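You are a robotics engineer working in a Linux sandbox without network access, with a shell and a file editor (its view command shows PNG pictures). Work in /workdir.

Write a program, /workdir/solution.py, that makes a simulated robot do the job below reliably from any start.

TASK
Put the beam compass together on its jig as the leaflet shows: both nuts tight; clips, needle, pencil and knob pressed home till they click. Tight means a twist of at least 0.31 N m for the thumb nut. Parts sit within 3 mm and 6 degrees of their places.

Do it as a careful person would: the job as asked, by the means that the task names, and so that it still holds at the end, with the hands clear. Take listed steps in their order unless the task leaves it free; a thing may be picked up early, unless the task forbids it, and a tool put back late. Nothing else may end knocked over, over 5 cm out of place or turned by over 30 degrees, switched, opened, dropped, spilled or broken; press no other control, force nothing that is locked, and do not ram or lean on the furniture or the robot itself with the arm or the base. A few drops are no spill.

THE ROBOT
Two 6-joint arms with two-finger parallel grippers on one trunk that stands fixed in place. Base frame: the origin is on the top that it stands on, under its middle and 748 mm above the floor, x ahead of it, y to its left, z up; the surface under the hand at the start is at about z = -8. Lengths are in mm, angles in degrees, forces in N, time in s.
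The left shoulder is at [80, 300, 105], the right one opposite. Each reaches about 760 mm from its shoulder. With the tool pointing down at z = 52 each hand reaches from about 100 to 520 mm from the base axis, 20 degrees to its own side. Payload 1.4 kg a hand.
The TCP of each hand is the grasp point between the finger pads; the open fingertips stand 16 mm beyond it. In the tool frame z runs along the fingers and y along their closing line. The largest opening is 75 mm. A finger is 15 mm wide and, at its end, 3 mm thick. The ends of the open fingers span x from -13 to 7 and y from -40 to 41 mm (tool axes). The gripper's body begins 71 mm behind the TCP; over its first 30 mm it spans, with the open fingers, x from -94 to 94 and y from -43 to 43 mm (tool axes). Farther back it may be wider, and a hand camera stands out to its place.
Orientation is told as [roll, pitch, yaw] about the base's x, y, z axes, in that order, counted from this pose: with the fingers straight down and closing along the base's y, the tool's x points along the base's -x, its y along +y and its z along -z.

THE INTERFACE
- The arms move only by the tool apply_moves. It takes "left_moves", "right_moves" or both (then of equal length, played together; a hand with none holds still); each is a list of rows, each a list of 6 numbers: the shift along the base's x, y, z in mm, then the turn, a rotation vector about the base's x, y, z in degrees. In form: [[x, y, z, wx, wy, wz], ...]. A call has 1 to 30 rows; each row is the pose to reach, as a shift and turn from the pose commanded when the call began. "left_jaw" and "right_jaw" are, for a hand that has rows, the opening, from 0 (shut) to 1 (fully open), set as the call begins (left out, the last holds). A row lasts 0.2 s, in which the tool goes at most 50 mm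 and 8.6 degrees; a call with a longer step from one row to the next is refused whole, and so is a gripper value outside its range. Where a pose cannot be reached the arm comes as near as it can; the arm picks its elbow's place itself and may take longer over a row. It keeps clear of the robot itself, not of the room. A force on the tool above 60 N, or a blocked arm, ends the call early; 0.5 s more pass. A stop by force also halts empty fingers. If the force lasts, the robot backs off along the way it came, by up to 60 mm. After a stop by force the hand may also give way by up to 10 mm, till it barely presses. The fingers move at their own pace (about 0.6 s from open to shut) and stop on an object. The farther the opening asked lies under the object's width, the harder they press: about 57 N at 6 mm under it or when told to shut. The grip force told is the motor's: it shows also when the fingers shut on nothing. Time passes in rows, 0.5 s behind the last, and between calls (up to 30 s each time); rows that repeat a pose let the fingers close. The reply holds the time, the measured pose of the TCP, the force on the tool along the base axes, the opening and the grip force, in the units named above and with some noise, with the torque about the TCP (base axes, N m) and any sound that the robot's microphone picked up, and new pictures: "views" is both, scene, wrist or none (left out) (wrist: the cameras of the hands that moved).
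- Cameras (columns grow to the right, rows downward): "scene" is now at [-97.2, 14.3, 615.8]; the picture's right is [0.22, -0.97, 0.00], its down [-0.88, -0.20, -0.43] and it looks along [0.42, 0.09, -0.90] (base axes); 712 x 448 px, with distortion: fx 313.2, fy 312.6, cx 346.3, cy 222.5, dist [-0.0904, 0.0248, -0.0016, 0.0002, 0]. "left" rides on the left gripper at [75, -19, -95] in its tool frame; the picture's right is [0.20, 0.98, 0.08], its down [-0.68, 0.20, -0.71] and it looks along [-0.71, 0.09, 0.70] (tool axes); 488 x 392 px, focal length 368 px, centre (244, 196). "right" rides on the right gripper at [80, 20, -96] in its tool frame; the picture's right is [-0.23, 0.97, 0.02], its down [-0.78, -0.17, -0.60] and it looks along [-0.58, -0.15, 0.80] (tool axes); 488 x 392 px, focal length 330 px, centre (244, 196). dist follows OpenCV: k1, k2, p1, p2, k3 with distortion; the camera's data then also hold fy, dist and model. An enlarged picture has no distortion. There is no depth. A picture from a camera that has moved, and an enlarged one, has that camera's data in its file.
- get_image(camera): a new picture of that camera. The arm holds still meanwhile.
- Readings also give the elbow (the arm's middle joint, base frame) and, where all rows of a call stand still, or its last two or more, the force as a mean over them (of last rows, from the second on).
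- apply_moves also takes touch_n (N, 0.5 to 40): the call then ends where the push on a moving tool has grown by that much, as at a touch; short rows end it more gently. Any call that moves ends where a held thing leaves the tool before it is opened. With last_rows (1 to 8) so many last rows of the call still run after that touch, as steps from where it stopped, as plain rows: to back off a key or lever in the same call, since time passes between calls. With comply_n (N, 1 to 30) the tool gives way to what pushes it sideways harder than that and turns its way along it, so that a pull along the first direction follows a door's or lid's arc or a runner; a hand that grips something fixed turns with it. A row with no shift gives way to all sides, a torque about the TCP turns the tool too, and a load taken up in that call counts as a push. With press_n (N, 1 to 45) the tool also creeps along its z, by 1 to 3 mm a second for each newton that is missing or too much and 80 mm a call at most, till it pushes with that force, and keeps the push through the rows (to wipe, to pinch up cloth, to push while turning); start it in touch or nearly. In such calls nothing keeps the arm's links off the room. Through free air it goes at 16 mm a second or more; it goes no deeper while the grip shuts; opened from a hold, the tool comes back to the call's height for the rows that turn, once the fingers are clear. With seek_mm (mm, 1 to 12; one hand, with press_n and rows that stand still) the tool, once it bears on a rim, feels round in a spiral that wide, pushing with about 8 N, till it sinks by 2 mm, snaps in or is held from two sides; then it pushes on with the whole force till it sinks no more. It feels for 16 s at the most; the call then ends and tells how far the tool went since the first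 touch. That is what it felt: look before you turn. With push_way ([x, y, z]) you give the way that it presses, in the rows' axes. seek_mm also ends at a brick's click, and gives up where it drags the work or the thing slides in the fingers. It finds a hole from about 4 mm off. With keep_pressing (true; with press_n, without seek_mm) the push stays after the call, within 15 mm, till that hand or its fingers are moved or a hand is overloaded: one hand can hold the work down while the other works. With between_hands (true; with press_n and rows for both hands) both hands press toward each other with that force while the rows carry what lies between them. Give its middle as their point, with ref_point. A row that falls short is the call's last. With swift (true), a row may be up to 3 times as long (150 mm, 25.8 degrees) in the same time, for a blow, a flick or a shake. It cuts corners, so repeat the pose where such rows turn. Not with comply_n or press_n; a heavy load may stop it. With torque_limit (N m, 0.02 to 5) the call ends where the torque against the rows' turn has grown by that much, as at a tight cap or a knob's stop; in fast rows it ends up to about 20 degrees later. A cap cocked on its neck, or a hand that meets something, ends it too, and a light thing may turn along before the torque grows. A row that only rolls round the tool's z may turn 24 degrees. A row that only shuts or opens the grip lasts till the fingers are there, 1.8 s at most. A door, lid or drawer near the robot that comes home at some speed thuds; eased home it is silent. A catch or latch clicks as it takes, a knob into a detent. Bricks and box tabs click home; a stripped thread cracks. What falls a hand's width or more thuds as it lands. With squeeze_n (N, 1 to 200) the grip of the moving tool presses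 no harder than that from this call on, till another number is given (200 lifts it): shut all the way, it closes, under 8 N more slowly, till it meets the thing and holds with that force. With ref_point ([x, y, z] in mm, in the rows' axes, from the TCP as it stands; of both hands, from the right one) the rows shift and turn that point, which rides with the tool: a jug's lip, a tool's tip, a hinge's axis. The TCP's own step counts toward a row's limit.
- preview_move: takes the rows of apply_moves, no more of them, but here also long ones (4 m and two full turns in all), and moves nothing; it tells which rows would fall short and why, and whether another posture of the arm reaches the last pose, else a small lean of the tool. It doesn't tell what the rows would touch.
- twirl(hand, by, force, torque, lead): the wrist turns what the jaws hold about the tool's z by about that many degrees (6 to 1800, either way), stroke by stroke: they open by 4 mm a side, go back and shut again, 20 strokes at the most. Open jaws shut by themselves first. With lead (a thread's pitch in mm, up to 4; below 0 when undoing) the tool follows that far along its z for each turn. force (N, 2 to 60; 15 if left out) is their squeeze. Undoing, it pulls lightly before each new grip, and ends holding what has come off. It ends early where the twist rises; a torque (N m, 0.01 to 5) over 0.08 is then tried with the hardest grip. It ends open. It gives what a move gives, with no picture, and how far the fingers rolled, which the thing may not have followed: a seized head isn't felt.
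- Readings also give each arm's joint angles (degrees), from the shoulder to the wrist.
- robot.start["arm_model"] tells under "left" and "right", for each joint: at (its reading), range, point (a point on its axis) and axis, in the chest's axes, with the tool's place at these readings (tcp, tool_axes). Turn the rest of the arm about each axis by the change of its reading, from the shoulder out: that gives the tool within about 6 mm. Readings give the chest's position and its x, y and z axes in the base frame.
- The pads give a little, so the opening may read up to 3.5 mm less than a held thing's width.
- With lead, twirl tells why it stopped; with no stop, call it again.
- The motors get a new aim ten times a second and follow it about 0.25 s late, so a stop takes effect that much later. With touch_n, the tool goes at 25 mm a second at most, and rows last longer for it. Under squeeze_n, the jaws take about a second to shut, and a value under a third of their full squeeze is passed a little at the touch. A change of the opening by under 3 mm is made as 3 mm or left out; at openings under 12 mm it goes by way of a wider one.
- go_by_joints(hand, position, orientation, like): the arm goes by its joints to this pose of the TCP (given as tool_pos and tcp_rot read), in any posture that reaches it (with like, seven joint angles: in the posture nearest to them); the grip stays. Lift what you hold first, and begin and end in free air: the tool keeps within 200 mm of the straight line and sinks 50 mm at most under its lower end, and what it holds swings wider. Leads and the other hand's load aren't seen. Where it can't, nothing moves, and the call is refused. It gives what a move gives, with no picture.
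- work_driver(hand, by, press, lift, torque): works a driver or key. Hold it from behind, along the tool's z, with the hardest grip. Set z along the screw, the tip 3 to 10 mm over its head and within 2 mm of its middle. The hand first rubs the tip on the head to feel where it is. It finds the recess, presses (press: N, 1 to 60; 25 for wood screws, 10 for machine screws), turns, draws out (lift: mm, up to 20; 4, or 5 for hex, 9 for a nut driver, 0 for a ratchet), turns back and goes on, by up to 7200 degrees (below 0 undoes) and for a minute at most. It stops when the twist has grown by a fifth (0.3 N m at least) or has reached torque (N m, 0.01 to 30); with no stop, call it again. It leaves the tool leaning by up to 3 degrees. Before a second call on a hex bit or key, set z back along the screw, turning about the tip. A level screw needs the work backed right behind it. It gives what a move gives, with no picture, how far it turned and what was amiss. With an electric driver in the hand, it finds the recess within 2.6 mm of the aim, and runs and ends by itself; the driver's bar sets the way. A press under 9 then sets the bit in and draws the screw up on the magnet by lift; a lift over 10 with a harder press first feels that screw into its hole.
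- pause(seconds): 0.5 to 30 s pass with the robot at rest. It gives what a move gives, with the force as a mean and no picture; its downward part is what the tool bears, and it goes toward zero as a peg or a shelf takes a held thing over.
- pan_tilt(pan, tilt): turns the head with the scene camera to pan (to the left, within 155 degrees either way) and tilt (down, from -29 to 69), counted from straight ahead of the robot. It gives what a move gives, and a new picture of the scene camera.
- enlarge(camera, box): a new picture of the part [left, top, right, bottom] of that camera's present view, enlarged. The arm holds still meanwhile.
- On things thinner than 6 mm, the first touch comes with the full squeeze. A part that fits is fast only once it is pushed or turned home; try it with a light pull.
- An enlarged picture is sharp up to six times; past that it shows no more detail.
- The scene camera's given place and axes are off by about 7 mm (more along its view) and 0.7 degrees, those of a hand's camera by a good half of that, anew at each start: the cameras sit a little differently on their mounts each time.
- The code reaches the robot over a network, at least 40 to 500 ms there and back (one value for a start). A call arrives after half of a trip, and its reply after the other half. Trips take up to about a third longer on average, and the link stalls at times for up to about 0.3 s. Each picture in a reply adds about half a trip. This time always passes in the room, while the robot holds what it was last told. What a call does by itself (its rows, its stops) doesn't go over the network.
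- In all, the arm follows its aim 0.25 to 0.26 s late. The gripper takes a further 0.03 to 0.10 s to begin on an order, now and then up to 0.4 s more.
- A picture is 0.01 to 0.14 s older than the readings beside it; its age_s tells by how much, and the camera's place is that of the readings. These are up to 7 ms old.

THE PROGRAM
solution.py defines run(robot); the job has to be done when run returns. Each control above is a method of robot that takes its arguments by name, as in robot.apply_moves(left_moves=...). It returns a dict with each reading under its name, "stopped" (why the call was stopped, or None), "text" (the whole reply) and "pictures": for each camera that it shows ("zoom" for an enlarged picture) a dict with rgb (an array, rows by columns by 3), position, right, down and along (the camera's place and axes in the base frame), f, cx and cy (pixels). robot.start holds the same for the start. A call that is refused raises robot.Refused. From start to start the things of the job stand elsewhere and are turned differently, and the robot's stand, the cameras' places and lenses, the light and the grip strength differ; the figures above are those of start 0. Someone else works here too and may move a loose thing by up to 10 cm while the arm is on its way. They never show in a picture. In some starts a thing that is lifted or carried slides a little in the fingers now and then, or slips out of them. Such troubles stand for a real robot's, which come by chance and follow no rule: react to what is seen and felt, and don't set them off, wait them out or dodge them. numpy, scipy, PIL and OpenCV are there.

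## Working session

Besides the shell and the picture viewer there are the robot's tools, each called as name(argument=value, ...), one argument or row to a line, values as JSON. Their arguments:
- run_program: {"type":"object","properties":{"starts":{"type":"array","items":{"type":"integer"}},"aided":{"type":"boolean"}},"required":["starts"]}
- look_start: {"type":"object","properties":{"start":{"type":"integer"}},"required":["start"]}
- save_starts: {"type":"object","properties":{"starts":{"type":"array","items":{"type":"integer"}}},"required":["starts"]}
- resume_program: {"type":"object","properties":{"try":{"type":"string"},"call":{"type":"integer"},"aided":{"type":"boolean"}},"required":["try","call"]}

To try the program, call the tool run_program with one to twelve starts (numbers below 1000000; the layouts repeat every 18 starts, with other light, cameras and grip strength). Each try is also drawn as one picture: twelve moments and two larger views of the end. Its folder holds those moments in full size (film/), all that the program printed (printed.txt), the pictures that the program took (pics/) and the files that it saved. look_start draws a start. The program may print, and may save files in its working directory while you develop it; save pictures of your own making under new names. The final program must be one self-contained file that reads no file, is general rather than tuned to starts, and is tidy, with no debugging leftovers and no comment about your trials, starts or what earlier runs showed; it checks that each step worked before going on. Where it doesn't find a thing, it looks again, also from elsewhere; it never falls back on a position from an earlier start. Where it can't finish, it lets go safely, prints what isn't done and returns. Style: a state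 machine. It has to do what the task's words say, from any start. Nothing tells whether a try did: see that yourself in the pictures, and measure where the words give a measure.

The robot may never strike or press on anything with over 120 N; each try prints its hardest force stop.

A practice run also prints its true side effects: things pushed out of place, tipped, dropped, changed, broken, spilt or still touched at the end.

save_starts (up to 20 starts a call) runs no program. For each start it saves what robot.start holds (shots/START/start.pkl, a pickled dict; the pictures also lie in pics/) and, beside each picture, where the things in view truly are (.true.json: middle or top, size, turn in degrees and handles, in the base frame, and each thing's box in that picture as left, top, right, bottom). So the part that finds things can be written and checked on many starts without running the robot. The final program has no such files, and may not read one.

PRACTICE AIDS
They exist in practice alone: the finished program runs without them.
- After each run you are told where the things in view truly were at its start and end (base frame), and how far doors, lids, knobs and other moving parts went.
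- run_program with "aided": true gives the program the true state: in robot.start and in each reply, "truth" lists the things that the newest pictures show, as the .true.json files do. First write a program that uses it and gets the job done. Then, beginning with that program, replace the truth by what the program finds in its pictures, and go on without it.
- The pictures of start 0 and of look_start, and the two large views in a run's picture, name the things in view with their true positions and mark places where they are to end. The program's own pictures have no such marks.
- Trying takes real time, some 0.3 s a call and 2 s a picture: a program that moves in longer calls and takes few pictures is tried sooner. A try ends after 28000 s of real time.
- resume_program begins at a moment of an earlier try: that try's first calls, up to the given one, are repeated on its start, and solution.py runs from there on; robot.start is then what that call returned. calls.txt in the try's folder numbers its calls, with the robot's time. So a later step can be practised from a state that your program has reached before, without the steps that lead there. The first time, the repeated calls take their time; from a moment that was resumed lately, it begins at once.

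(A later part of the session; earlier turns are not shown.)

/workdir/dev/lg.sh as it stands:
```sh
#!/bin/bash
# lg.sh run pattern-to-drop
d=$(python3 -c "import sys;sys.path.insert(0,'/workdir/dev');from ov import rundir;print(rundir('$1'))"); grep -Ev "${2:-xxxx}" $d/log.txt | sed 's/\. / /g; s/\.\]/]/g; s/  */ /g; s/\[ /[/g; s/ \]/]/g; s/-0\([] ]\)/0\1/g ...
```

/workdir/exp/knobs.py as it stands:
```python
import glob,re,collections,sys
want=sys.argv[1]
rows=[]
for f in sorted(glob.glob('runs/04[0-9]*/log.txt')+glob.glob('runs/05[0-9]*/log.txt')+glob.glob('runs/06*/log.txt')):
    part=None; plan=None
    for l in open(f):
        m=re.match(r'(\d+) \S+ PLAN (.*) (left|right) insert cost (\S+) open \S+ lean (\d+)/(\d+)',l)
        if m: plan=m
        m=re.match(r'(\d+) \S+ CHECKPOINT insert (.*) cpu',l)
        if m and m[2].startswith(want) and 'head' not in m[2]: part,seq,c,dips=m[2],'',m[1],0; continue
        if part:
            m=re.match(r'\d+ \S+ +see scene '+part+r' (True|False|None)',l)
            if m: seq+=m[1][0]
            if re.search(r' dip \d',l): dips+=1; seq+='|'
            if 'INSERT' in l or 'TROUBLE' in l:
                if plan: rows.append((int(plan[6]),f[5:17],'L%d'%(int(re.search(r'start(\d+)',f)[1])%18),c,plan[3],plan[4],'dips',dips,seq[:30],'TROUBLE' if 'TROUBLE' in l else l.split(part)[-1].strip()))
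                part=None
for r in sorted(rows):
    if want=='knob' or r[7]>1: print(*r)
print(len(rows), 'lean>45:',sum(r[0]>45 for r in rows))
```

```bash
cd /workdir; python3 exp/knobs.py knob | grep 063 | sed 's/  */ /g'; for r in 273 279 280; do echo "== $r"; dev/lg.sh 063:$r 'xxx' 150 | grep -E "TROUBLE|STOOD|SURVEY|PLAN .* open 0|CALL.*heard|tipped" | cut -d' ' -f1,3- | cut -c1-120; done
```

```text
46 063_start274 L4 1110 right 5.4 dips 1 TT| [-0.3 0.2 4.6 -0.7 -0.7 -0. ]
53 063_start276 L6 990 right 7.3 dips 1 TT| [-0.1 -0.1 8.1 -0.7 -0.5 -0. ]
53 063_start279 L9 1260 left 6.5 dips 3 TT||T| [ 0.1 0. 4.6 0.4 -2.5 -0. ]
57 063_start273 L3 1184 left 9.9 dips 1 TT| [ 0.2 0.5 5.1 -2.3 -0.1 0. ]
60 063_start280 L10 1231 left 8.1 dips 1 TT| [-0.1 -0.3 4.1 -2.8 -0.2 0. ]
61 063_start272 L2 1095 right 10.1 dips 1 NN| [-0.6 0.3 6.1 -1.5 -1.1 0. ]
61 063_start275 L5 1362 right 9.6 dips 1 NN| [-0.3 0.1 4.9 -0.2 -0.9 0. ]
63 063_start281 L11 1110 right 9.5 dips 1 TT| [-0.2 0.3 5.1 -1.9 -0.3 0. ]
66 063_start277 L7 1282 right 11.3 dips 1 NN| [-0.3 0.1 3.1 -1.2 -1.2 -0. ]
68 063_start278 L8 1094 left 14.1 dips 1 TT| [-0.2 0.3 6.7 -0.2 1.7 -0. ]
== 273
61 SURVEY 0.953 jig[325 19 35] leaflet[632 -53 118] beam board[365 -248 20] needle head[458 87 13] pencil head[440 297 1
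130 PLAN needle head left insert cost 0.4 open 0 lean 16/15 cpu 0.2
169 PLAN pencil head left insert cost 3.9 open 0 lean 15/15 cpu 0.1
214 PLAN beam right hand_over cost 16.3 open 0 lean 17/47 cpu 0.8
236 PLAN beam left insert cost 1.7 open 0 lean 51/23 cpu 0.1
282 PLAN pad 1 left insert cost 2.2 open 0 lean 8/7 cpu 0.0
325 PLAN pad 2 left insert cost 2.6 open 0 lean 22/23 cpu 0.0
377 PLAN nut 1 left set_down cost 9.8 open 0 lean 22/13 cpu 3.1
412 PLAN nut 1 left insert cost 1.1 open 0 lean 8/9 cpu 0.2
512 PLAN nut 2 left insert cost 3.2 open 0 lean 22/22 cpu 0.1
713 PLAN clip 1 right set_down cost 20.8 open 0 lean 0/1 cpu 9.5
748 PLAN clip 1 right insert cost 11.2 open 0 lean 38/53 cpu 0.1
788 CALL apply_moves {'swift': False} heard: snap
800 tipped [-0.1 -0.2 0.1 -0.6 -0.1 0]
801 tipped [0.2 -0.8 1.1 0.5 -0.2 0]
825 PLAN clip 2 right set_down cost 13.2 open 0 lean 30/45 cpu 2.2
861 PLAN clip 2 left insert cost 0.8 open 0 lean 15/17 cpu 0.1
905 CALL apply_moves {'swift': False} heard: snap
916 tipped [0.2 -1 1.1 -0.6 -1.1 0]
917 tipped [0.2 -1 1.2 0.4 -0.1 0]
969 PLAN needle right insert cost 2.7 open 0 lean 23/23 cpu 0.3
1026 CALL apply_moves {'swift': False} heard: snap
1038 tipped [0 -0.3 0.4 -0.7 -0.2 0]
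1039 tipped [0.3 -0.9 1.2 0.4 -0.6 0]
1065 PLAN pencil right insert cost 1.5 open 0 lean 15/15 cpu 0.5
1131 CALL apply_moves {'swift': False} heard: snap
1144 tipped [-0.2 0.4 -0.2 -0.8 -0.4 0]
1145 tipped [0.1 -1.1 1.5 0.3 0 0]
1182 PLAN knob left insert cost 9.9 open 0 lean 21/57 cpu 1.4
1231 CALL apply_moves {'swift': False} heard: snap
1242 tipped [0 0.1 0.5 -1.2 0.7 0]
1243 tipped [0.2 -0.7 1.3 0.5 -0.6 0]
== 279
67 SURVEY 0.94 jig[346 326 36] leaflet[637 244 121] beam board[325 48 22] needle head[482 410 18] pencil head MISSING pe
128 PLAN needle head left insert cost 0.1 open 0 lean 9/8 cpu 0.2
188 PLAN pencil head left set_down cost 7.7 open 0 lean 21/22 cpu 1.2
221 PLAN pencil head left insert cost 0.5 open 0 lean 1/0 cpu 0.2
272 PLAN beam left insert cost 0.6 open 0 lean 7/7 cpu 0.2
317 PLAN pad 1 left insert cost 2.5 open 0 lean 16/15 cpu 0.0
362 PLAN pad 2 left insert cost 2.8 open 0 lean 7/7 cpu 0.0
403 PLAN nut 1 left insert cost 0.7 open 0 lean 6/7 cpu 0.3
517 PLAN nut 2 left insert cost 1.2 open 0 lean 6/7 cpu 0.3
643 PLAN clip 1 left set_down cost 13.5 open 0 lean 39/38 cpu 3.4
676 PLAN clip 1 left insert cost 0.8 open 0 lean 0/2 cpu 0.1
746 CALL apply_moves {'swift': False} heard: snap
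758 tipped [0 -0.1 0 -1.2 -0.2 0]
759 tipped [0.3 -0.9 1 -1.3 -0.1 0]
772 TROUBLE approach the clip 2 is not where it was
779 tipped [0.1 -0.2 0.2 -1.2 -0.3 0]
780 tipped [0.1 -0.7 0.7 -1.3 -0.2 0]
810 PLAN clip 2 left set_down cost 21.7 open 0 lean 6/7 cpu 11.6
845 PLAN clip 2 left set_down cost 18.5 open 0 lean 30/44 cpu 2.5
881 PLAN clip 2 left insert cost 0.6 open 0 lean 0/0 cpu 0.1
952 CALL apply_moves {'swift': False} heard: snap
964 tipped [0.1 -0.3 0.3 -1.3 -0.2 0]
965 tipped [0.5 -1.4 1.4 -1.4 -0.3 0]
987 PLAN needle left insert cost 2.3 open 0 lean 27/30 cpu 0.5
1070 CALL apply_moves {'swift': False} heard: snap
1082 tipped [0.2 -0.3 0.3 -1 -0.3 0]
1083 tipped [0.4 -1.2 1.2 -1.2 -0.2 0]
1105 PLAN pencil left insert cost 2.0 open 0 lean 30/31 cpu 0.6
1161 CALL apply_moves {'swift': False} heard: snap
1169 TROUBLE stand_up the left arm has no free way
1181 tipped [-0.3 0.1 -0.3 -0.9 -0.3 0]
1182 tipped [0.1 -0.4 0.4 -1 -0.2 0]
1215 PLAN knob left set_down cost 16.5 open 0 lean 4/6 cpu 3.5
1257 PLAN knob left insert cost 6.5 open 0 lean 27/53 cpu 0.3
1279 tipped [0.1 -0.3 0.2 -1.1 0 0]
1280 tipped [0.1 -0.5 0.4 -1 -0.4 0]
1360 CALL apply_moves {'swift': False} heard: snap
1372 tipped [0.6 -0.6 0.6 -1.1 -0.1 0]
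1373 tipped [1 -1.8 2.1 -0.9 -0.5 0]
== 280
58 SURVEY 0.925 jig[283 69 33] leaflet[589 88 120] beam board[373 -206 19] needle head[369 183 11] pencil head[335 416 2
126 PLAN pencil right insert cost 0.1 open 0 lean 6/7 cpu 0.5
168 PLAN needle right insert cost 0.1 open 0 lean 7/7 cpu 0.6
210 PLAN needle head left insert cost 0.7 open 0 lean 1/0 cpu 0.2
252 PLAN pencil head left insert cost 0.3 open 0 lean 8/7 cpu 0.2
296 PLAN beam right insert cost 1.7 open 0 lean 15/16 cpu 0.1
336 PLAN pad 1 left insert cost 3.4 open 0 lean 7/7 cpu 0.1
375 PLAN pad 2 left insert cost 2.8 open 0 lean 7/7 cpu 0.1
416 PLAN nut 1 left insert cost 0.6 open 0 lean 1/1 cpu 0.3
530 TROUBLE take the nut 2 is not where it should be
568 PLAN nut 2 left insert cost 0.9 open 0 lean 8/9 cpu 0.3
693 PLAN clip 1 right set_down cost 23.6 open 0 lean 22/21 cpu 13.3
730 PLAN clip 1 right insert cost 11.0 open 0 lean 45/52 cpu 0.1
774 CALL apply_moves {'swift': False} heard: snap
785 tipped [0.1 0.1 0.1 -0.4 -1.1 0]
786 tipped [-0.2 -0.6 0.6 -0.2 -0.2 0]
821 PLAN clip 2 left set_down cost 17.5 open 0 lean 29/51 cpu 7.8
848 TROUBLE take the clip 2 is not where it should be
856 tipped [-0.1 -0.2 0.6 0.4 0.1 0]
857 tipped [0.1 -0.4 0.4 -0.1 -0.7 0]
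884 TROUBLE take the clip 2 is not where it should be
892 tipped [0 -0.1 0.3 -1.4 -0.8 0]
893 tipped [0.1 -0.5 0.5 -0.3 -0.5 0]
928 PLAN clip 2 left insert cost 1.5 open 0 lean 24/25 cpu 0.1
983 CALL apply_moves {'swift': False} heard: snap
995 tipped [0.2 0 0.3 0.7 -0.4 0]
996 tipped [0.1 -0.3 0.3 -0.6 -1.1 0]
1019 PLAN needle right insert cost 3.1 open 0 lean 23/23 cpu 0.2
1084 CALL apply_moves {'swift': False} heard: snap
1098 tipped [0 -0.2 0.6 -0.4 -0.8 0]
1099 tipped [-0.1 -0.5 0.6 0.2 -0.2 0]
1124 PLAN pencil right insert cost 1.6 open 0 lean 15/15 cpu 0.5
1186 CALL apply_moves {'swift': False} heard: snap
1198 tipped [-0.1 0.4 0 0.2 0 0]
1199 tipped [0 0 0.4 0.2 -0.8 0]
1229 PLAN knob left insert cost 8.1 open 0 lean 19/60 cpu 0.5
1278 CALL apply_moves {'swift': False} heard: snap
1290 tipped [0 -0.1 0.8 -0.9 -0.2 0]
1291 tipped [0.2 0.3 0.1 0.1 -1 0]
```

```bash
cd /workdir && dev/lg.sh 063:273 'xxx' 150 | grep -E "see .* beam board" | awk '{d=$(NF-1); sub("mm","",d); if (d+0>3 || $7!="True") print}' | cut -d' ' -f1,3- | head -30
```

```text
18 see scene beam board True [0.79 e0.84 b0.85 c0.92 sh1.00 su8] d 3.1mm 1.0deg
205 see right beam board True [0.82 e0.85 b0.85 c1.00 sh0.40 su9] d 4.2mm 0.5deg
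689 see scene beam board True [0.89 e0.91 b0.91 c0.99 sh0.75 su5] d 4.6mm 0.5deg
946 see scene beam board True [0.72 e0.79 b0.80 c0.98 sh0.61 su23] d 29.1mm 2.0deg
1046 see right beam board True [0.86 e0.87 b0.87 c1.00 sh0.44 su4] d 3.2mm 0.3deg
```

```bash
cd /workdir && diff -rq src bak/src_063; cat src/*.py > solution.py && python3 -m py_compile solution.py && wc -l solution.py && grep -n -i -E "truth|open\(|pickle|debug|start [0-9]|trial|imwrite|\.save" solution.py | head -20; awk 'length>120' solution.py | wc -l; python3 -m pyflakes solution.py 2>/dev/null | head
```

```text
3100 solution.py
0
```

```bash
cd /workdir && sed -n 1,60p solution.py && cat src/k_job.py | head -150
```

```text
import contextlib
import itertools
import math
import re
from dataclasses import dataclass, field
from enum import Enum
from functools import lru_cache

import cv2
import numpy as np

cv2.setNumThreads(1)


# --------------------------------------------------------------------------- poses

X, Y, Z = np.eye(3)


def unit(v):
    v = np.asarray(v, float)
    return v / np.maximum(np.linalg.norm(v, axis=-1, keepdims=True), 1e-12)


def length(v):
    return float(np.linalg.norm(v))


def angle_between(a, b):
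    return math.degrees(math.acos(np.clip(unit(a) @ unit(b), -1, 1)))


def rotation(vector):
    """Rotation matrix of a rotation vector in degrees."""
    return cv2.Rodrigues(np.radians(np.asarray(vector, float)))[0]


def rotation_vector(matrix):
    skew = np.array([matrix[2, 1] - matrix[1, 2], matrix[0, 2] - matrix[2, 0], matrix[1, 0] - matrix[0, 1]]) / 2
    sine, cosine = length(skew), (np.trace(matrix[:3, :3]) - 1) / 2
    if cosine < -0.99:
        return np.degrees(cv2.Rodrigues(np.ascontiguousarray(matrix[:3, :3]))[0].ravel())
    return np.degrees(skew * (math.atan2(sine, cosine) / sine if sine > 1e-9 else 1))


def turn_onto(a, b):
    """The shortest turn, as a rotation vector, that takes direction a to direction b."""
    axis = np.cross(a, b)
    if length(axis) < 1e-9:
        axis = np.cross(a, X if abs(a[0]) < 0.9 * length(a) else Y)
    return unit(axis) * angle_between(a, b)


def frame(position=(0, 0, 0), turn=(0, 0, 0)):
    """A pose from a position and either a rotation vector or a rotation matrix."""
    pose = np.eye(4)
    pose[:3, :3] = turn if np.ndim(turn) == 2 else rotation(turn)
    pose[:3, 3] = position
    return pose



# --------------------------------------------------------------------------- the state machine

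MOST_SETBACKS = 10
AWKWARD_COST, SLIDING_COST = 35, 9
CLIP_HOLD_COST = 15
PRESSING_ROOM = Shape([box(45, 100, (80, 300), "paper")], spacing=100)
KIT = {"jig": JIG, "leaflet": LEAFLET, "beam board": BEAM_BOARD, "needle head": NEEDLE_HEAD, "pencil head": PENCIL_HEAD,
       "pencil": PENCIL, "needle": NEEDLE, "pad 1": PAD, "pad 2": PAD, "nut 1": NUT, "nut 2": NUT,
       "clip 1": CLIP, "clip 2": CLIP, "knob": KNOB, "beam": BEAM, "head board": HEAD_BOARD}
BOARD_SEATS = {BEAM: [(48, 0, 17.3)], NEEDLE: HOLDER_SEATS, PENCIL: HOLDER_SEATS}


class State(Enum):
    """Each state's value names the method of Job that does its work and returns the next state."""
    CLEAR_VIEW = "clear_view"
    CHOOSE_STEP = "choose_step"
    SURVEY = "survey"
    CALIBRATE = "calibrate"
    LOCATE = "locate"
    APPROACH = "approach"
    PLAN = "plan"
    TAKE = "take"
    CARRY = "carry"
    SET_DOWN = "set_down"
    HAND_OVER = "hand_over"
    PUT_BACK = "put_back"
    INSERT = "insert"
    STOW = "stow"
    SLIDE = "slide"
    PLACE = "place"
    SCREW = "screw"
    BRACE = "brace"
    PRESS = "press"
    VERIFY = "verify"
    END_STEP = "end_step"
    STAND_UP = "stand_up"
    RECOVER = "recover"
    INSPECT = "inspect"
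    REPORT = "report"
    DONE = None


@dataclass
class Attempt:
    """What has happened so far in the present step."""
    setbacks: list = field(default_factory=list)
    refuted: list = field(default_factory=list)
    shunned: list = field(default_factory=list)
    stops: int = 0
    origin: np.ndarray = None
    second_chance: bool = False

    @property
    def hopeless(self):
        return len(self.setbacks) > MOST_SETBACKS or any(isinstance(each, Harmful) for each in self.setbacks)


class Job:
    def __init__(self, robot):
        self.link = Link(robot)
        self.things = {name: Thing(name, kind) for name, kind in KIT.items()}
        self.jig = self.things["jig"]
        self.belief = Belief(list(self.things.values()))
        self.eyes = Eyes(self.link, self.belief)
        self.finder = Finder(self.eyes, self.jig)
        self.room = Room(self.belief, self.eyes, self.jig)
        self.assembly = Assembly(self.things, self.belief, self.eyes)
        self.hands = {name: Hand(Arm(name, self.link, self.belief, self.room), self.eyes, self.assembly)
                      for name in HANDS}
        self.state, self.todo, self.uncalibrated = State.CLEAR_VIEW, list(STEPS), list(HANDS)
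        self.hand, self.move, self.attempt = self.hands["left"], None, Attempt()
        self.upright, self.helping_steps = True, []

    @property
    def step(self):
        return (self.todo or STEPS[-1:])[0]

    @property
    def part(self):
        return self.things[self.step.part]

    @property
    def done(self):
        return [step for step in STEPS if step not in self.todo]

    def other(self, hand):
        return self.hands[HANDS[hand.name == "left"]]

    def run(self):
        while self.state is not State.DONE:
            try:
                self.state = getattr(self, self.state.value)()
            except Trouble as trouble:
                print(f"{self.state.name}: {trouble}")
                self.attempt.setbacks.append(trouble)
                self.state = State.RECOVER if len(self.attempt.setbacks) <= MOST_SETBACKS + 3 else State.REPORT

    def hands_near(self, point):
        return sorted(self.hands.values(), key=lambda hand: length(ARM_FOOT[hand.name] - point))

    def park_hands(self):
        for hand in self.hands.values():
            hand.park()

    def reachable(self, name, tool):
        other = self.other(self.hands[name])
        if not other.arm.held():
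            other.park()
        return self.hands[name].arm.reaches(tool)

    def seek(self, thing, camera="scene", cells=None, likely=()):
        """Searches for a thing: on its seats on the beam board, then outward from where it was last known."""
        board = self.things["beam board"]
        seats = np.multiply(BOARD_SEATS.get(thing.kind, []) if board.located else [], self.belief.scale)
        likely = [*likely, *(self.belief.pose(board) @ frame(seat, Z * 90) for seat in seats)]
        cells = cells or cells_near(thing.hint)[:9 if thing.kind.grips and len(self.attempt.setbacks) < 2 else None]
        return self.finder.find(camera, thing, cells, likely, self.attempt.refuted)

    def seek_by_hand(self, thing, likely=()):
        """Searches with the hands' cameras, which see behind what stands in the scene camera's way."""
        for cell in [thing.hint * (1, 1, 0), *cells_near(thing.hint)[:6]]:
            for hand in self.hands_near(cell):
                self.other(hand).park()
                self.finder.tiles.clear()
                if hand.view(cell, 330) and self.seek(thing, hand.name, [cell], likely):
                    return True
        return False

    def confirm_from_afar(self, spot, pose):
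        for hand in self.hands_near(spot):
            self.other(hand).park()
            in_view = any(hand.view(spot, distance) for distance in (220, 275, 330, 400))
            if in_view and self.finder.confirm(hand.name, self.part, pose):
                self.hand = hand
                return True
        return False

    def adopt(self, move):
        if move is None:
            raise Unreachable(self.part)
        self.move, self.hand = move, self.hands[move.hand]

    def next_move(self, leeway, giver=None):
        planner = Planner(self.room, self.part, self.step.lift, self.attempt.shunned)
        if self.step.fastening == "slide":
            return planner.sliding_move(self.assembly.seat(self.step), self.reachable)
        return planner.first_move(self.assembly.seat(self.step), self.step.fastening == "screw", leeway,
                                  self.attempt.stops, self.reachable, giver)
```

run_program(
  starts=[292,293,294,295,296,297,298,299,300,301],
)

```text
start 292: the program ran to its end; ended at 2011 s after 1380 calls; force stops 0; side effects: none; picture: runs/064_start292/film.png
truly, at the start (base frame, mm): needle head middle [384.0, 251.0, 28.0], turned -109.0 degrees; pencil head middle [376.0, 362.0, 22.0], turned 39.0 degrees; compass beam middle [397.0, -273.0, 16.0], turned -175.0 degrees; pressure pad middle [326.0, 314.0, 13.0], turned -97.0 degrees; pressure pad middle [317.0, 239.0, 13.0], turned -97.0 degrees; thumb nut middle [232.0, 307.0, 8.0], turned -66.0 degrees; end clip middle [403.0, -214.0, 8.0], turned -130.0 degrees; thumb nut middle [267.0, 236.0, 8.0], turned 115.0 degrees; end clip middle [418.0, -116.0, -1.0], turned 45.0 degrees; compass needle middle [277.0, -192.0, 56.0], turned -85.0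 degrees; holder pencil middle [281.0, -239.0, 61.0], turned -85.0 degrees; wooden knob middle [456.0, -91.0, 3.0], turned 17.0 degrees; head board middle [327.0, 276.0, 1.0], turned -97.0 degrees; beam board middle [394.0, -227.0, 24.0], turned -85.0 degrees; white t-shirt middle [433.0, -517.0, 31.0], its own corners (two of the hem, then the upper outer ends) [[426.0, -456.0, -2.0], [437.0, -518.0, -2.0], [344.0, -567.0, -3.0], [505.0, -460.0, -3.0]], the middle of its top edge [440.0, -608.0, -1.0], 19% lying open; laundry tray middle [427.0, -517.0, 19.0], turned -84.0 degrees
truly, at the end (base frame, mm): needle head middle [299.0, 105.0, 73.0], turned -84.0 degrees; pencil head middle [316.0, -38.0, 73.0], turned -84.0 degrees; compass beam middle [320.0, 35.0, 75.0], turned -83.0 degrees; pressure pad middle [312.0, 107.0, 86.0], turned -86.0 degrees; thumb nut middle [312.0, 107.0, 97.0], turned 57.0 degrees; end clip middle [333.0, -72.0, 79.0], turned -83.0 degrees; thumb nut middle [328.0, -37.0, 97.0], turned 172.0 degrees; end clip middle [308.0, 142.0, 79.0], turned -84.0 degrees; compass needle middle [284.0, 104.0, 69.0], turned -98.0 degrees; holder pencil middle [300.0, -40.0, 74.0], turned -105.0 degrees; wooden knob middle [283.0, 104.0, 124.0], turned 31.0 degrees; head board middle [327.0, 276.0, 1.0], turned -97.0 degrees; white t-shirt middle [433.0, -517.0, 31.0], its own corners (two of the hem, then the upper outer ends) [[426.0, -456.0, -2.0], [437.0, -518.0, -2.0], [344.0, -567.0, -3.0], [505.0, -460.0, -3.0]], the middle of its top edge [440.0, -608.0, -1.0], 19% lying open; beam board middle [393.0, -227.0, 24.0], turned -85.0 degrees; flag middle [343.0, 572.0, 11.0], its own corners [[323.0, 493.0, -3.0], [282.0, 586.0, -7.0], [280.0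, 651.0, -7.0], [442.0, 549.0, -6.0]], 36% lying open; laundry tray middle [427.0, -517.0, 19.0], turned -84.0 degrees
INSERT: the needle is not where it should be
BRACE: the beam is not where it should be
The compass is assembled.

start 293: the program ran to its end; ended at 2713 s after 1495 calls; force stops 0; side effects: none; picture: runs/064_start293/film.png
truly, at the start (base frame, mm): needle head middle [429.0, 46.0, 17.0], turned 63.0 degrees; pencil head middle [430.0, 190.0, 26.0], turned 178.0 degrees; compass beam middle [366.0, -360.0, 15.0], turned -179.0 degrees; pressure pad middle [359.0, 238.0, 11.0], turned -101.0 degrees; pressure pad middle [343.0, 159.0, 11.0], turned -101.0 degrees; thumb nut middle [330.0, 266.0, 6.0], turned 155.0 degrees; end clip middle [351.0, -223.0, -2.0], turned -100.0 degrees; thumb nut middle [424.0, 111.0, 6.0], turned -86.0 degrees; end clip middle [212.0, -311.0, -2.0], turned 66.0 degrees; compass needle middle [251.0, -272.0, 55.0], turned -89.0 degrees; holder pencil middle [263.0, -330.0, 59.0], turned 94.0 degrees; wooden knob middle [402.0, -256.0, 11.0], turned 40.0 degrees; beam board middle [365.0, -314.0, 22.0], turned -89.0 degrees; head board middle [357.0, 197.0, -1.0], turned -101.0 degrees; flag middle [430.0, 477.0, 9.0], its own corners [[398.0, 403.0, -5.0], [372.0, 501.0, -8.0], [380.0, 566.0, -8.0], [524.0, 440.0, -7.0]], 36% lying open; compass jig middle [309.0, -49.0, 33.0], turned -93.0 degrees
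truly, at the end (base frame, mm): needle head middle [314.0, 24.0, 71.0], turned -93.0 degrees; pencil head middle [308.0, -120.0, 71.0], turned -93.0 degrees; compass beam middle [324.0, -49.0, 73.0], turned -93.0 degrees; pressure pad middle [327.0, 23.0, 85.0], turned -94.0 degrees; thumb nut middle [327.0, 23.0, 96.0], turned -103.0 degrees; end clip middle [319.0, -157.0, 77.0], turned -93.0 degrees; thumb nut middle [321.0, -121.0, 96.0], turned 108.0 degrees; end clip middle [329.0, 58.0, 77.0], turned 87.0 degrees; compass needle middle [298.0, 24.0, 67.0], turned -67.0 degrees; holder pencil middle [292.0, -120.0, 72.0], turned 79.0 degrees; wooden knob middle [298.0, 24.0, 122.0], turned -64.0 degrees; beam board middle [364.0, -312.0, 22.0], turned -90.0 degrees; flag middle [430.0, 477.0, 9.0], its own corners [[398.0, 403.0, -5.0], [372.0, 501.0, -8.0], [380.0, 566.0, -8.0], [524.0, 440.0, -7.0]], 36% lying open; white t-shirt middle [350.0, -612.0, 30.0], its own corners (two of the hem, then the upper outer ends) [[352.0, -550.0, -4.0], [354.0, -614.0, -4.0], [254.0, -647.0, -4.0], [430.0, -567.0, -4.0]], the middle of its top edge [342.0, -703.0, -2.0], 19% lying open; head board middle [357.0, 197.0, -1.0], turned -101.0 degrees; laundry tray middle [344.0, -611.0, 18.0], turned -93.0 degrees
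CARRY: the clip 2 is not where it should be
TAKE: the clip 2 is not where it should be
The compass is assembled.

start 294: the program ran to its end; ended at 1744 s after 1105 calls; force stops 0; side effects: none; picture: runs/064_start294/film.png
truly, at the start (base frame, mm): needle head middle [438.0, 146.0, 22.0], turned -17.0 degrees; pencil head middle [513.0, 344.0, 22.0], turned 26.0 degrees; compass beam middle [293.0, -270.0, 19.0], turned -1.0 degrees; pressure pad middle [366.0, 350.0, 15.0], turned 66.0 degrees; pressure pad middle [357.0, 277.0, 15.0], turned -100.0 degrees; thumb nut middle [292.0, 382.0, 10.0], turned -119.0 degrees; end clip middle [306.0, -166.0, 10.0], turned 81.0 degrees; thumb nut middle [274.0, 271.0, 10.0], turned 43.0 degrees; end clip middle [380.0, -89.0, 0.0], turned -93.0 degrees; compass needle middle [171.0, -169.0, 63.0], turned -91.0 degrees; holder pencil middle [170.0, -221.0, 68.0], turned -91.0 degrees; wooden knob middle [366.0, -235.0, 15.0], turned 37.0 degrees; head board middle [370.0, 316.0, 2.0], turned -100.0 degrees; beam board middle [294.0, -219.0, 27.0], turned -91.0 degrees; white t-shirt middle [255.0, -507.0, 32.0], its own corners (two of the hem, then the upper outer ends) [[266.0, -446.0, -2.0], [259.0, -509.0, -2.0], [156.0, -529.0, -2.0], [341.0, -474.0, -2.0]], the middle of its top edge [235.0, -596.0, 0.0], 19% lying open; compass jig middle [293.0, 56.0, 39.0], turned -101.0 degrees
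truly, at the end (base frame, mm): needle head middle [309.0, 134.0, 80.0], turned -101.0 degrees; pencil head middle [281.0, -21.0, 80.0], turned -100.0 degrees; compass beam middle [310.0, 54.0, 83.0], turned 80.0 degrees; pressure pad middle [324.0, 132.0, 96.0], turned -101.0 degrees; thumb nut middle [295.0, -24.0, 107.0], turned -114.0 degrees; end clip middle [331.0, 169.0, 87.0], turned 79.0 degrees; thumb nut middle [323.0, 131.0, 107.0], turned 85.0 degrees; end clip middle [289.0, -62.0, 87.0], turned -100.0 degrees; compass needle middle [292.0, 137.0, 76.0], turned -24.0 degrees; holder pencil middle [264.0, -18.0, 82.0], turned 6.0 degrees; wooden knob middle [292.0, 137.0, 136.0], turned -59.0 degrees; white t-shirt middle [255.0, -507.0, 32.0], its own corners (two of the hem, then the upper outer ends) [[266.0, -446.0, -2.0], [259.0, -509.0, -2.0], [156.0, -529.0, -2.0], [341.0, -474.0, -2.0]], the middle of its top edge [235.0, -596.0, 0.0], 19% lying open; head board middle [370.0, 316.0, 2.0], turned -100.0 degrees; laundry tray middle [250.0, -505.0, 21.0], turned -101.0 degrees; beam board middle [295.0, -218.0, 27.0], turned -92.0 degrees
The compass is assembled.

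start 295: the program ran to its end; ended at 2054 s after 1338 calls; force stops 0; side effects: none; picture: runs/064_start295/film.png
truly, at the start (base frame, mm): needle head middle [402.0, 92.0, 21.0], turned -32.0 degrees; pencil head middle [331.0, 249.0, 30.0], turned 162.0 degrees; compass beam middle [447.0, -411.0, 19.0], turned 7.0 degrees; pressure pad middle [270.0, 178.0, 15.0], turned -64.0 degrees; pressure pad middle [302.0, 110.0, 15.0], turned -64.0 degrees; thumb nut middle [230.0, 123.0, 11.0], turned 1.0 degrees; end clip middle [362.0, -316.0, 10.0], turned -129.0 degrees; thumb nut middle [341.0, 108.0, 11.0], turned 62.0 degrees; end clip middle [457.0, -251.0, 2.0], turned 172.0 degrees; compass needle middle [326.0, -322.0, 58.0], turned 62.0 degrees; holder pencil middle [331.0, -383.0, 63.0], turned -83.0 degrees; wooden knob middle [379.0, -279.0, 7.0], turned 159.0 degrees; beam board middle [442.0, -366.0, 26.0], turned -83.0 degrees; flag middle [298.0, 414.0, 14.0], its own corners [[287.0, 334.0, 0.0], [236.0, 421.0, -4.0], [226.0, 486.0, -4.0], [399.0, 403.0, -3.0]], 36% lying open; head board middle [292.0, 147.0, 3.0], turned -64.0 degrees; compass jig middle [323.0, -125.0, 37.0], turned -77.0 degrees
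truly, at the end (base frame, mm): needle head middle [309.0, -55.0, 74.0], turned -77.0 degrees; pencil head middle [341.0, -194.0, 74.0], turned -77.0 degrees; compass beam middle [338.0, -121.0, 77.0], turned 103.0 degrees; pressure pad middle [321.0, -53.0, 88.0], turned -79.0 degrees; thumb nut middle [322.0, -52.0, 98.0], turned 163.0 degrees; end clip middle [362.0, -225.0, 80.0], turned -77.0 degrees; thumb nut middle [353.0, -191.0, 98.0], turned 159.0 degrees; end clip middle [314.0, -18.0, 80.0], turned 103.0 degrees; compass needle middle [294.0, -59.0, 71.0], turned 111.0 degrees; holder pencil middle [326.0, -197.0, 75.0], turned -54.0 degrees; wooden knob middle [294.0, -59.0, 125.0], turned -113.0 degrees; flag middle [298.0, 414.0, 14.0], its own corners [[287.0, 334.0, 0.0], [236.0, 421.0, -4.0], [226.0, 486.0, -4.0], [399.0, 403.0, -3.0]], 36% lying open; beam board middle [441.0, -366.0, 26.0], turned -83.0 degrees; compass jig middle [323.0, -125.0, 37.0], turned -77.0 degrees; head board middle [292.0, 147.0, 3.0], turned -64.0 degrees
truly, parts that move: light switch rocker turns from -7 (shut) to 7 (open) degrees: 7 at the start, 7 to 7 on the way, 7 at the end
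APPROACH: the knob is not where it was
The compass is assembled.

start 296: the program ran to its end; ended at 1800 s after 1254 calls; force stops 0; side effects: none; picture: runs/064_start296/film.png
truly, at the start (base frame, mm): needle head middle [390.0, 140.0, 25.0], turned -4.0 degrees; pencil head middle [376.0, 296.0, 34.0], turned 99.0 degrees; compass beam middle [401.0, -313.0, 22.0], turned -164.0 degrees; pressure pad middle [267.0, 327.0, 17.0], turned -82.0 degrees; pressure pad middle [278.0, 255.0, 17.0], turned -82.0 degrees; thumb nut middle [194.0, 339.0, 12.0], turned -81.0 degrees; end clip middle [444.0, -269.0, 13.0], turned 77.0 degrees; thumb nut middle [180.0, 118.0, 4.0], turned 36.0 degrees; end clip middle [235.0, -138.0, 4.0], turned 166.0 degrees; compass needle middle [254.0, -254.0, 66.0], turned -74.0 degrees; holder pencil middle [269.0, -304.0, 71.0], turned -74.0 degrees; wooden knob middle [415.0, -64.0, 8.0], turned 3.0 degrees; beam board middle [386.0, -265.0, 30.0], turned -74.0 degrees; head board middle [278.0, 292.0, 5.0], turned -82.0 degrees; white t-shirt middle [461.0, -513.0, 35.0], its own corners (two of the hem, then the upper outer ends) [[450.0, -452.0, 1.0], [465.0, -513.0, 1.0], [376.0, -568.0, 1.0], [529.0, -451.0, 1.0]], the middle of its top edge [474.0, -603.0, 3.0], 19% lying open; laundry tray middle [455.0, -513.0, 22.0], turned -80.0 degrees
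truly, at the end (base frame, mm): needle head middle [282.0, 105.0, 84.0], turned -80.0 degrees; pencil head middle [311.0, -50.0, 84.0], turned -80.0 degrees; compass beam middle [311.0, 30.0, 87.0], turned 100.0 degrees; pressure pad middle [296.0, 108.0, 99.0], turned -81.0 degrees; thumb nut middle [325.0, -47.0, 111.0], turned -26.0 degrees; end clip middle [290.0, 146.0, 91.0], turned -80.0 degrees; thumb nut middle [296.0, 108.0, 111.0], turned 68.0 degrees; end clip middle [332.0, -86.0, 91.0], turned -79.0 degrees; compass needle middle [265.0, 102.0, 80.0], turned -37.0 degrees; holder pencil middle [294.0, -53.0, 85.0], turned -89.0 degrees; wooden knob middle [265.0, 102.0, 140.0], turned -42.0 degrees; head board middle [278.0, 292.0, 5.0], turned -82.0 degrees; beam board middle [386.0, -265.0, 30.0], turned -74.0 degrees; white t-shirt middle [461.0, -513.0, 35.0], its own corners (two of the hem, then the upper outer ends) [[450.0, -452.0, 1.0], [465.0, -513.0, 1.0], [376.0, -568.0, 1.0], [529.0, -451.0, 1.0]], the middle of its top edge [474.0, -603.0, 3.0], 19% lying open; flag middle [294.0, 567.0, 15.0], its own corners [[280.0, 487.0, 1.0], [232.0, 577.0, -3.0], [225.0, 642.0, -3.0], [394.0, 551.0, -2.0]], 36% lying open; laundry tray middle [455.0, -513.0, 22.0], turned -80.0 degrees
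truly, parts that move: light switch rocker turns from -7 (shut) to 7 (open) degrees: 7 at the start, 7 to 7 on the way, 7 at the end
INSERT: the beam does not get over its seat
The compass is assembled.

start 297: the program ran to its end; ended at 1905 s after 1235 calls; force stops 0; side effects: none; picture: runs/064_start297/film.png
truly, at the start (base frame, mm): needle head middle [479.0, 407.0, 21.0], turned -134.0 degrees; pencil head middle [511.0, 609.0, 30.0], turned 129.0 degrees; compass beam middle [313.0, 2.0, 19.0], turned 169.0 degrees; pressure pad middle [409.0, 629.0, 16.0], turned -103.0 degrees; pressure pad middle [393.0, 559.0, 16.0], turned -103.0 degrees; thumb nut middle [325.0, 631.0, 11.0], turned 23.0 degrees; end clip middle [323.0, 38.0, 10.0], turned 132.0 degrees; thumb nut middle [335.0, 520.0, 2.0], turned -40.0 degrees; end clip middle [396.0, 47.0, 10.0], turned 36.0 degrees; compass needle middle [236.0, 115.0, 58.0], turned -154.0 degrees; holder pencil middle [213.0, 65.0, 63.0], turned 43.0 degrees; wooden knob middle [412.0, 205.0, 7.0], turned -157.0 degrees; white t-shirt middle [294.0, -238.0, 34.0], its own corners (two of the hem, then the upper outer ends) [[307.0, -178.0, 1.0], [298.0, -240.0, 1.0], [194.0, -257.0, 1.0], [380.0, -207.0, 1.0]], the middle of its top edge [272.0, -326.0, 3.0], 19% lying open; laundry tray middle [289.0, -236.0, 25.0], turned -102.0 degrees; head board middle [407.0, 592.0, 4.0], turned -103.0 degrees; compass jig middle [344.0, 324.0, 37.0], turned -102.0 degrees
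truly, at the end (base frame, mm): needle head middle [360.0, 394.0, 74.0], turned -102.0 degrees; pencil head middle [332.0, 255.0, 74.0], turned -102.0 degrees; compass beam middle [358.0, 321.0, 76.0], turned -101.0 degrees; pressure pad middle [373.0, 391.0, 87.0], turned -103.0 degrees; thumb nut middle [372.0, 391.0, 98.0], turned -47.0 degrees; end clip middle [379.0, 425.0, 80.0], turned 78.0 degrees; thumb nut middle [344.0, 253.0, 98.0], turned 134.0 degrees; end clip middle [338.0, 218.0, 80.0], turned 79.0 degrees; compass needle middle [345.0, 397.0, 70.0], turned -140.0 degrees; holder pencil middle [317.0, 259.0, 75.0], turned 90.0 degrees; wooden knob middle [345.0, 397.0, 124.0], turned 149.0 degrees; compass jig middle [345.0, 324.0, 37.0], turned -102.0 degrees; white t-shirt middle [294.0, -238.0, 34.0], its own corners (two of the hem, then the upper outer ends) [[307.0, -178.0, 1.0], [298.0, -240.0, 1.0], [194.0, -257.0, 1.0], [380.0, -207.0, 1.0]], the middle of its top edge [272.0, -326.0, 3.0], 19% lying open; laundry tray middle [289.0, -236.0, 25.0], turned -102.0 degrees; head board middle [407.0, 592.0, 4.0], turned -103.0 degrees; compass leaflet middle [642.0, 241.0, 128.0], turned -97.0 degrees
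The compass is assembled.

start 298: the program ran to its end; ended at 2252 s after 1358 calls; force stops 0; side effects: none; picture: runs/064_start298/film.png
truly, at the start (base frame, mm): needle head middle [366.0, 181.0, 16.0], turned 109.0 degrees; pencil head middle [336.0, 416.0, 25.0], turned -133.0 degrees; compass beam middle [293.0, -145.0, 6.0], turned 6.0 degrees; pressure pad middle [254.0, 369.0, 11.0], turned -81.0 degrees; pressure pad middle [266.0, 290.0, 11.0], turned 88.0 degrees; thumb nut middle [208.0, 344.0, 6.0], turned 125.0 degrees; end clip middle [277.0, -245.0, 5.0], turned 104.0 degrees; thumb nut middle [327.0, 272.0, 6.0], turned 81.0 degrees; end clip middle [230.0, -199.0, -3.0], turned 84.0 degrees; compass needle middle [266.0, -186.0, 49.0], turned 72.0 degrees; holder pencil middle [280.0, -216.0, 57.0], turned -100.0 degrees; wooden knob middle [395.0, -36.0, 1.0], turned 36.0 degrees; beam board middle [375.0, -203.0, 20.0], turned -84.0 degrees; head board middle [265.0, 330.0, -1.0], turned -81.0 degrees; white t-shirt middle [437.0, -474.0, 29.0], its own corners (two of the hem, then the upper outer ends) [[427.0, -412.0, -4.0], [441.0, -474.0, -4.0], [350.0, -527.0, -4.0], [506.0, -414.0, -4.0]], the middle of its top edge [447.0, -564.0, -2.0], 19% lying open; laundry tray middle [431.0, -474.0, 20.0], turned -81.0 degrees
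truly, at the end (base frame, mm): needle head middle [277.0, 140.0, 68.0], turned -81.0 degrees; pencil head middle [298.0, 2.0, 68.0], turned -81.0 degrees; compass beam middle [300.0, 74.0, 70.0], turned 99.0 degrees; pressure pad middle [289.0, 142.0, 81.0], turned -84.0 degrees; thumb nut middle [311.0, 4.0, 92.0], turned -145.0 degrees; end clip middle [316.0, -29.0, 74.0], turned 99.0 degrees; thumb nut middle [289.0, 142.0, 92.0], turned 153.0 degrees; end clip middle [284.0, 177.0, 74.0], turned 98.0 degrees; compass needle middle [262.0, 138.0, 64.0], turned -32.0 degrees; holder pencil middle [283.0, 0.0, 69.0], turned -62.0 degrees; wooden knob middle [262.0, 138.0, 118.0], turned 80.0 degrees; white t-shirt middle [437.0, -474.0, 29.0], its own corners (two of the hem, then the upper outer ends) [[427.0, -412.0, -4.0], [441.0, -474.0, -4.0], [350.0, -527.0, -4.0], [506.0, -414.0, -4.0]], the middle of its top edge [447.0, -564.0, -2.0], 19% lying open; head board middle [265.0, 330.0, -1.0], turned -81.0 degrees; laundry tray middle [431.0, -474.0, 20.0], turned -81.0 degrees; beam board middle [377.0, -203.0, 20.0], turned -85.0 degrees; flag middle [300.0, 610.0, 9.0], its own corners [[284.0, 531.0, -5.0], [239.0, 621.0, -9.0], [233.0, 687.0, -9.0], [400.0, 592.0, -8.0]], 36% lying open
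truly, parts that move: light switch rocker turns from -7 (shut) to 7 (open) degrees: 7 at the start, 7 to 7 on the way, 7 at the end
APPROACH: the nut 1 is not where it was
TAKE: the clip 2 is not where it should be
TAKE: the clip 2 is not where it should be
The compass is assembled.

start 299: the program ran to its end; ended at 2007 s after 1189 calls; force stops 0; side effects: none; picture: runs/064_start299/film.png
truly, at the start (base frame, mm): needle head middle [405.0, 287.0, 37.0], turned -81.0 degrees; pencil head middle [362.0, 369.0, 37.0], turned -135.0 degrees; compass beam middle [292.0, -288.0, 26.0], turned 171.0 degrees; pressure pad middle [324.0, 338.0, 20.0], turned -88.0 degrees; pressure pad middle [326.0, 262.0, 20.0], turned -88.0 degrees; thumb nut middle [249.0, 319.0, 15.0], turned 144.0 degrees; end clip middle [365.0, -136.0, 7.0], turned -21.0 degrees; thumb nut middle [401.0, 106.0, 7.0], turned 110.0 degrees; end clip middle [172.0, -122.0, 10.0], turned 83.0 degrees; compass needle middle [184.0, -171.0, 70.0], turned -99.0 degrees; holder pencil middle [176.0, -223.0, 75.0], turned -99.0 degrees; wooden knob middle [314.0, -178.0, 22.0], turned 21.0 degrees; head board middle [331.0, 300.0, 8.0], turned -88.0 degrees; beam board middle [300.0, -238.0, 34.0], turned -99.0 degrees; flag middle [441.0, 538.0, 18.0], its own corners [[403.0, 467.0, 4.0], [386.0, 567.0, 0.0], [400.0, 631.0, 0.0], [532.0, 492.0, 1.0]], 36% lying open; white t-shirt middle [261.0, -539.0, 38.0], its own corners (two of the hem, then the upper outer ends) [[269.0, -478.0, 5.0], [265.0, -541.0, 5.0], [162.0, -565.0, 4.0], [345.0, -502.0, 4.0]], the middle of its top edge [245.0, -629.0, 7.0], 19% lying open
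truly, at the end (base frame, mm): needle head middle [285.0, 104.0, 88.0], turned -98.0 degrees; pencil head middle [264.0, -53.0, 88.0], turned -98.0 degrees; compass beam middle [289.0, 24.0, 90.0], turned -98.0 degrees; pressure pad middle [300.0, 102.0, 103.0], turned -99.0 degrees; thumb nut middle [278.0, -55.0, 115.0], turned 8.0 degrees; end clip middle [273.0, -93.0, 95.0], turned -98.0 degrees; thumb nut middle [299.0, 102.0, 115.0], turned -4.0 degrees; end clip middle [305.0, 141.0, 95.0], turned 82.0 degrees; compass needle middle [268.0, 107.0, 84.0], turned -21.0 degrees; holder pencil middle [246.0, -51.0, 89.0], turned -25.0 degrees; wooden knob middle [268.0, 107.0, 144.0], turned -67.0 degrees; head board middle [331.0, 300.0, 8.0], turned -88.0 degrees; white t-shirt middle [261.0, -539.0, 38.0], its own corners (two of the hem, then the upper outer ends) [[269.0, -478.0, 5.0], [265.0, -541.0, 5.0], [162.0, -565.0, 4.0], [345.0, -502.0, 4.0]], the middle of its top edge [245.0, -629.0, 7.0], 19% lying open; beam board middle [300.0, -237.0, 34.0], turned -99.0 degrees; laundry tray middle [255.0, -537.0, 26.0], turned -98.0 degrees; flag middle [441.0, 538.0, 18.0], its own corners [[403.0, 467.0, 4.0], [386.0, 567.0, 0.0], [400.0, 631.0, 0.0], [532.0, 492.0, 1.0]], 36% lying open
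TAKE: the clip 2 is not where it should be
The compass is assembled.

start 300: the program ran to its end; ended at 1753 s after 1288 calls; force stops 0; side effects: none; picture: runs/064_start300/film.png
truly, at the start (base frame, mm): needle head middle [303.0, 306.0, 31.0], turned -148.0 degrees; pencil head middle [263.0, 405.0, 31.0], turned -67.0 degrees; compass beam middle [162.0, -87.0, 4.0], turned -84.0 degrees; pressure pad middle [223.0, 319.0, 16.0], turned -88.0 degrees; thumb nut middle [357.0, 418.0, 3.0], turned -115.0 degrees; end clip middle [359.0, -37.0, 3.0], turned -108.0 degrees; thumb nut middle [158.0, 327.0, 12.0], turned 177.0 degrees; end clip middle [391.0, -153.0, 12.0], turned -167.0 degrees; compass needle middle [212.0, -201.0, 59.0], turned 130.0 degrees; holder pencil middle [215.0, -142.0, 64.0], turned -163.0 degrees; wooden knob middle [374.0, -107.0, 16.0], turned 170.0 degrees; beam board middle [330.0, -170.0, 27.0], turned -82.0 degrees; head board middle [228.0, 355.0, 5.0], turned -88.0 degrees; white t-shirt middle [342.0, -483.0, 35.0], its own corners (two of the hem, then the upper outer ends) [[339.0, -421.0, 2.0], [346.0, -484.0, 2.0], [250.0, -527.0, 2.0], [417.0, -430.0, 2.0]], the middle of its top edge [343.0, -574.0, 4.0], 19% lying open; laundry tray middle [336.0, -482.0, 23.0], turned -87.0 degrees; compass leaflet middle [569.0, 89.0, 129.0], turned -87.0 degrees
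truly, at the end (base frame, mm): needle head middle [254.0, 135.0, 75.0], turned -90.0 degrees; pencil head middle [254.0, -5.0, 75.0], turned -90.0 degrees; compass beam middle [267.0, 66.0, 77.0], turned -90.0 degrees; pressure pad middle [267.0, 136.0, 88.0], turned -91.0 degrees; thumb nut middle [267.0, 135.0, 99.0], turned 79.0 degrees; end clip middle [266.0, -39.0, 81.0], turned -90.0 degrees; thumb nut middle [266.0, -5.0, 99.0], turned 95.0 degrees; end clip middle [267.0, 170.0, 81.0], turned 90.0 degrees; compass needle middle [238.0, 136.0, 71.0], turned 164.0 degrees; holder pencil middle [238.0, -5.0, 76.0], turned -157.0 degrees; wooden knob middle [238.0, 136.0, 125.0], turned -30.0 degrees; white t-shirt middle [342.0, -483.0, 35.0], its own corners (two of the hem, then the upper outer ends) [[339.0, -421.0, 2.0], [346.0, -484.0, 2.0], [250.0, -527.0, 2.0], [417.0, -430.0, 2.0]], the middle of its top edge [343.0, -574.0, 4.0], 19% lying open; head board middle [228.0, 355.0, 5.0], turned -88.0 degrees; laundry tray middle [336.0, -482.0, 23.0], turned -87.0 degrees; beam board middle [330.0, -171.0, 27.0], turned -82.0 degrees; flag middle [317.0, 609.0, 15.0], its own corners [[293.0, 532.0, 1.0], [257.0, 627.0, -2.0], [259.0, 692.0, -2.0], [414.0, 581.0, -2.0]], 36% lying open
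APPROACH: the nut 2 is not where it was
The compass is assembled.

start 301: the program ran to its end; ended at 1992 s after 1443 calls; force stops 0; side effects: none; picture: runs/064_start301/film.png
truly, at the start (base frame, mm): needle head middle [272.0, 295.0, 20.0], turned -138.0 degrees; pencil head middle [448.0, 390.0, 29.0], turned 161.0 degrees; compass beam middle [299.0, -262.0, 18.0], turned 168.0 degrees; pressure pad middle [408.0, 360.0, 14.0], turned -94.0 degrees; pressure pad middle [403.0, 284.0, 14.0], turned -94.0 degrees; thumb nut middle [330.0, 409.0, 6.0], turned 160.0 degrees; end clip middle [276.0, -188.0, 9.0], turned -13.0 degrees; thumb nut middle [474.0, 159.0, 0.0], turned 108.0 degrees; end clip middle [415.0, -126.0, 0.0], turned -88.0 degrees; compass needle middle [204.0, -147.0, 59.0], turned 144.0 degrees; holder pencil middle [194.0, -196.0, 64.0], turned -102.0 degrees; wooden knob middle [182.0, -76.0, 4.0], turned -151.0 degrees; head board middle [411.0, 322.0, 2.0], turned -94.0 degrees; beam board middle [309.0, -215.0, 25.0], turned -102.0 degrees; white t-shirt middle [257.0, -486.0, 32.0], its own corners (two of the hem, then the upper outer ends) [[271.0, -426.0, -1.0], [260.0, -488.0, -1.0], [156.0, -503.0, -2.0], [344.0, -457.0, -2.0]], the middle of its top edge [233.0, -574.0, 0.0], 19% lying open; compass jig middle [332.0, 64.0, 37.0], turned -105.0 degrees
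truly, at the end (base frame, mm): needle head middle [352.0, 135.0, 76.0], turned -104.0 degrees; pencil head middle [315.0, -8.0, 76.0], turned -104.0 degrees; compass beam middle [346.0, 60.0, 78.0], turned 76.0 degrees; pressure pad middle [365.0, 133.0, 90.0], turned -106.0 degrees; thumb nut middle [365.0, 132.0, 101.0], turned -9.0 degrees; end clip middle [374.0, 168.0, 82.0], turned 75.0 degrees; thumb nut middle [327.0, -11.0, 101.0], turned 84.0 degrees; end clip middle [319.0, -47.0, 82.0], turned -104.0 degrees; compass needle middle [336.0, 139.0, 72.0], turned -156.0 degrees; holder pencil middle [299.0, -4.0, 77.0], turned -39.0 degrees; wooden knob middle [336.0, 139.0, 128.0], turned 92.0 degrees; white t-shirt middle [257.0, -486.0, 32.0], its own corners (two of the hem, then the upper outer ends) [[271.0, -426.0, -1.0], [260.0, -488.0, -1.0], [156.0, -503.0, -2.0], [344.0, -457.0, -2.0]], the middle of its top edge [233.0, -574.0, 0.0], 19% lying open; head board middle [411.0, 322.0, 2.0], turned -94.0 degrees; laundry tray middle [251.0, -484.0, 21.0], turned -103.0 degrees; beam board middle [309.0, -215.0, 25.0], turned -102.0 degrees
CARRY: the right arm did not get there: stopped in row 7 (right hand): the held thing left the tool; the commanded pose is now the measured one
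PLAN: no hand can bring the beam to its place
TAKE: the right hand does not get into place
TAKE: the right hand does not get into place
TAKE: the right hand does not get into place
TAKE: the right hand does not get into place
TAKE: the right hand does not get into place
APPROACH: the clip 1 is not where it was
The compass is assembled.
```

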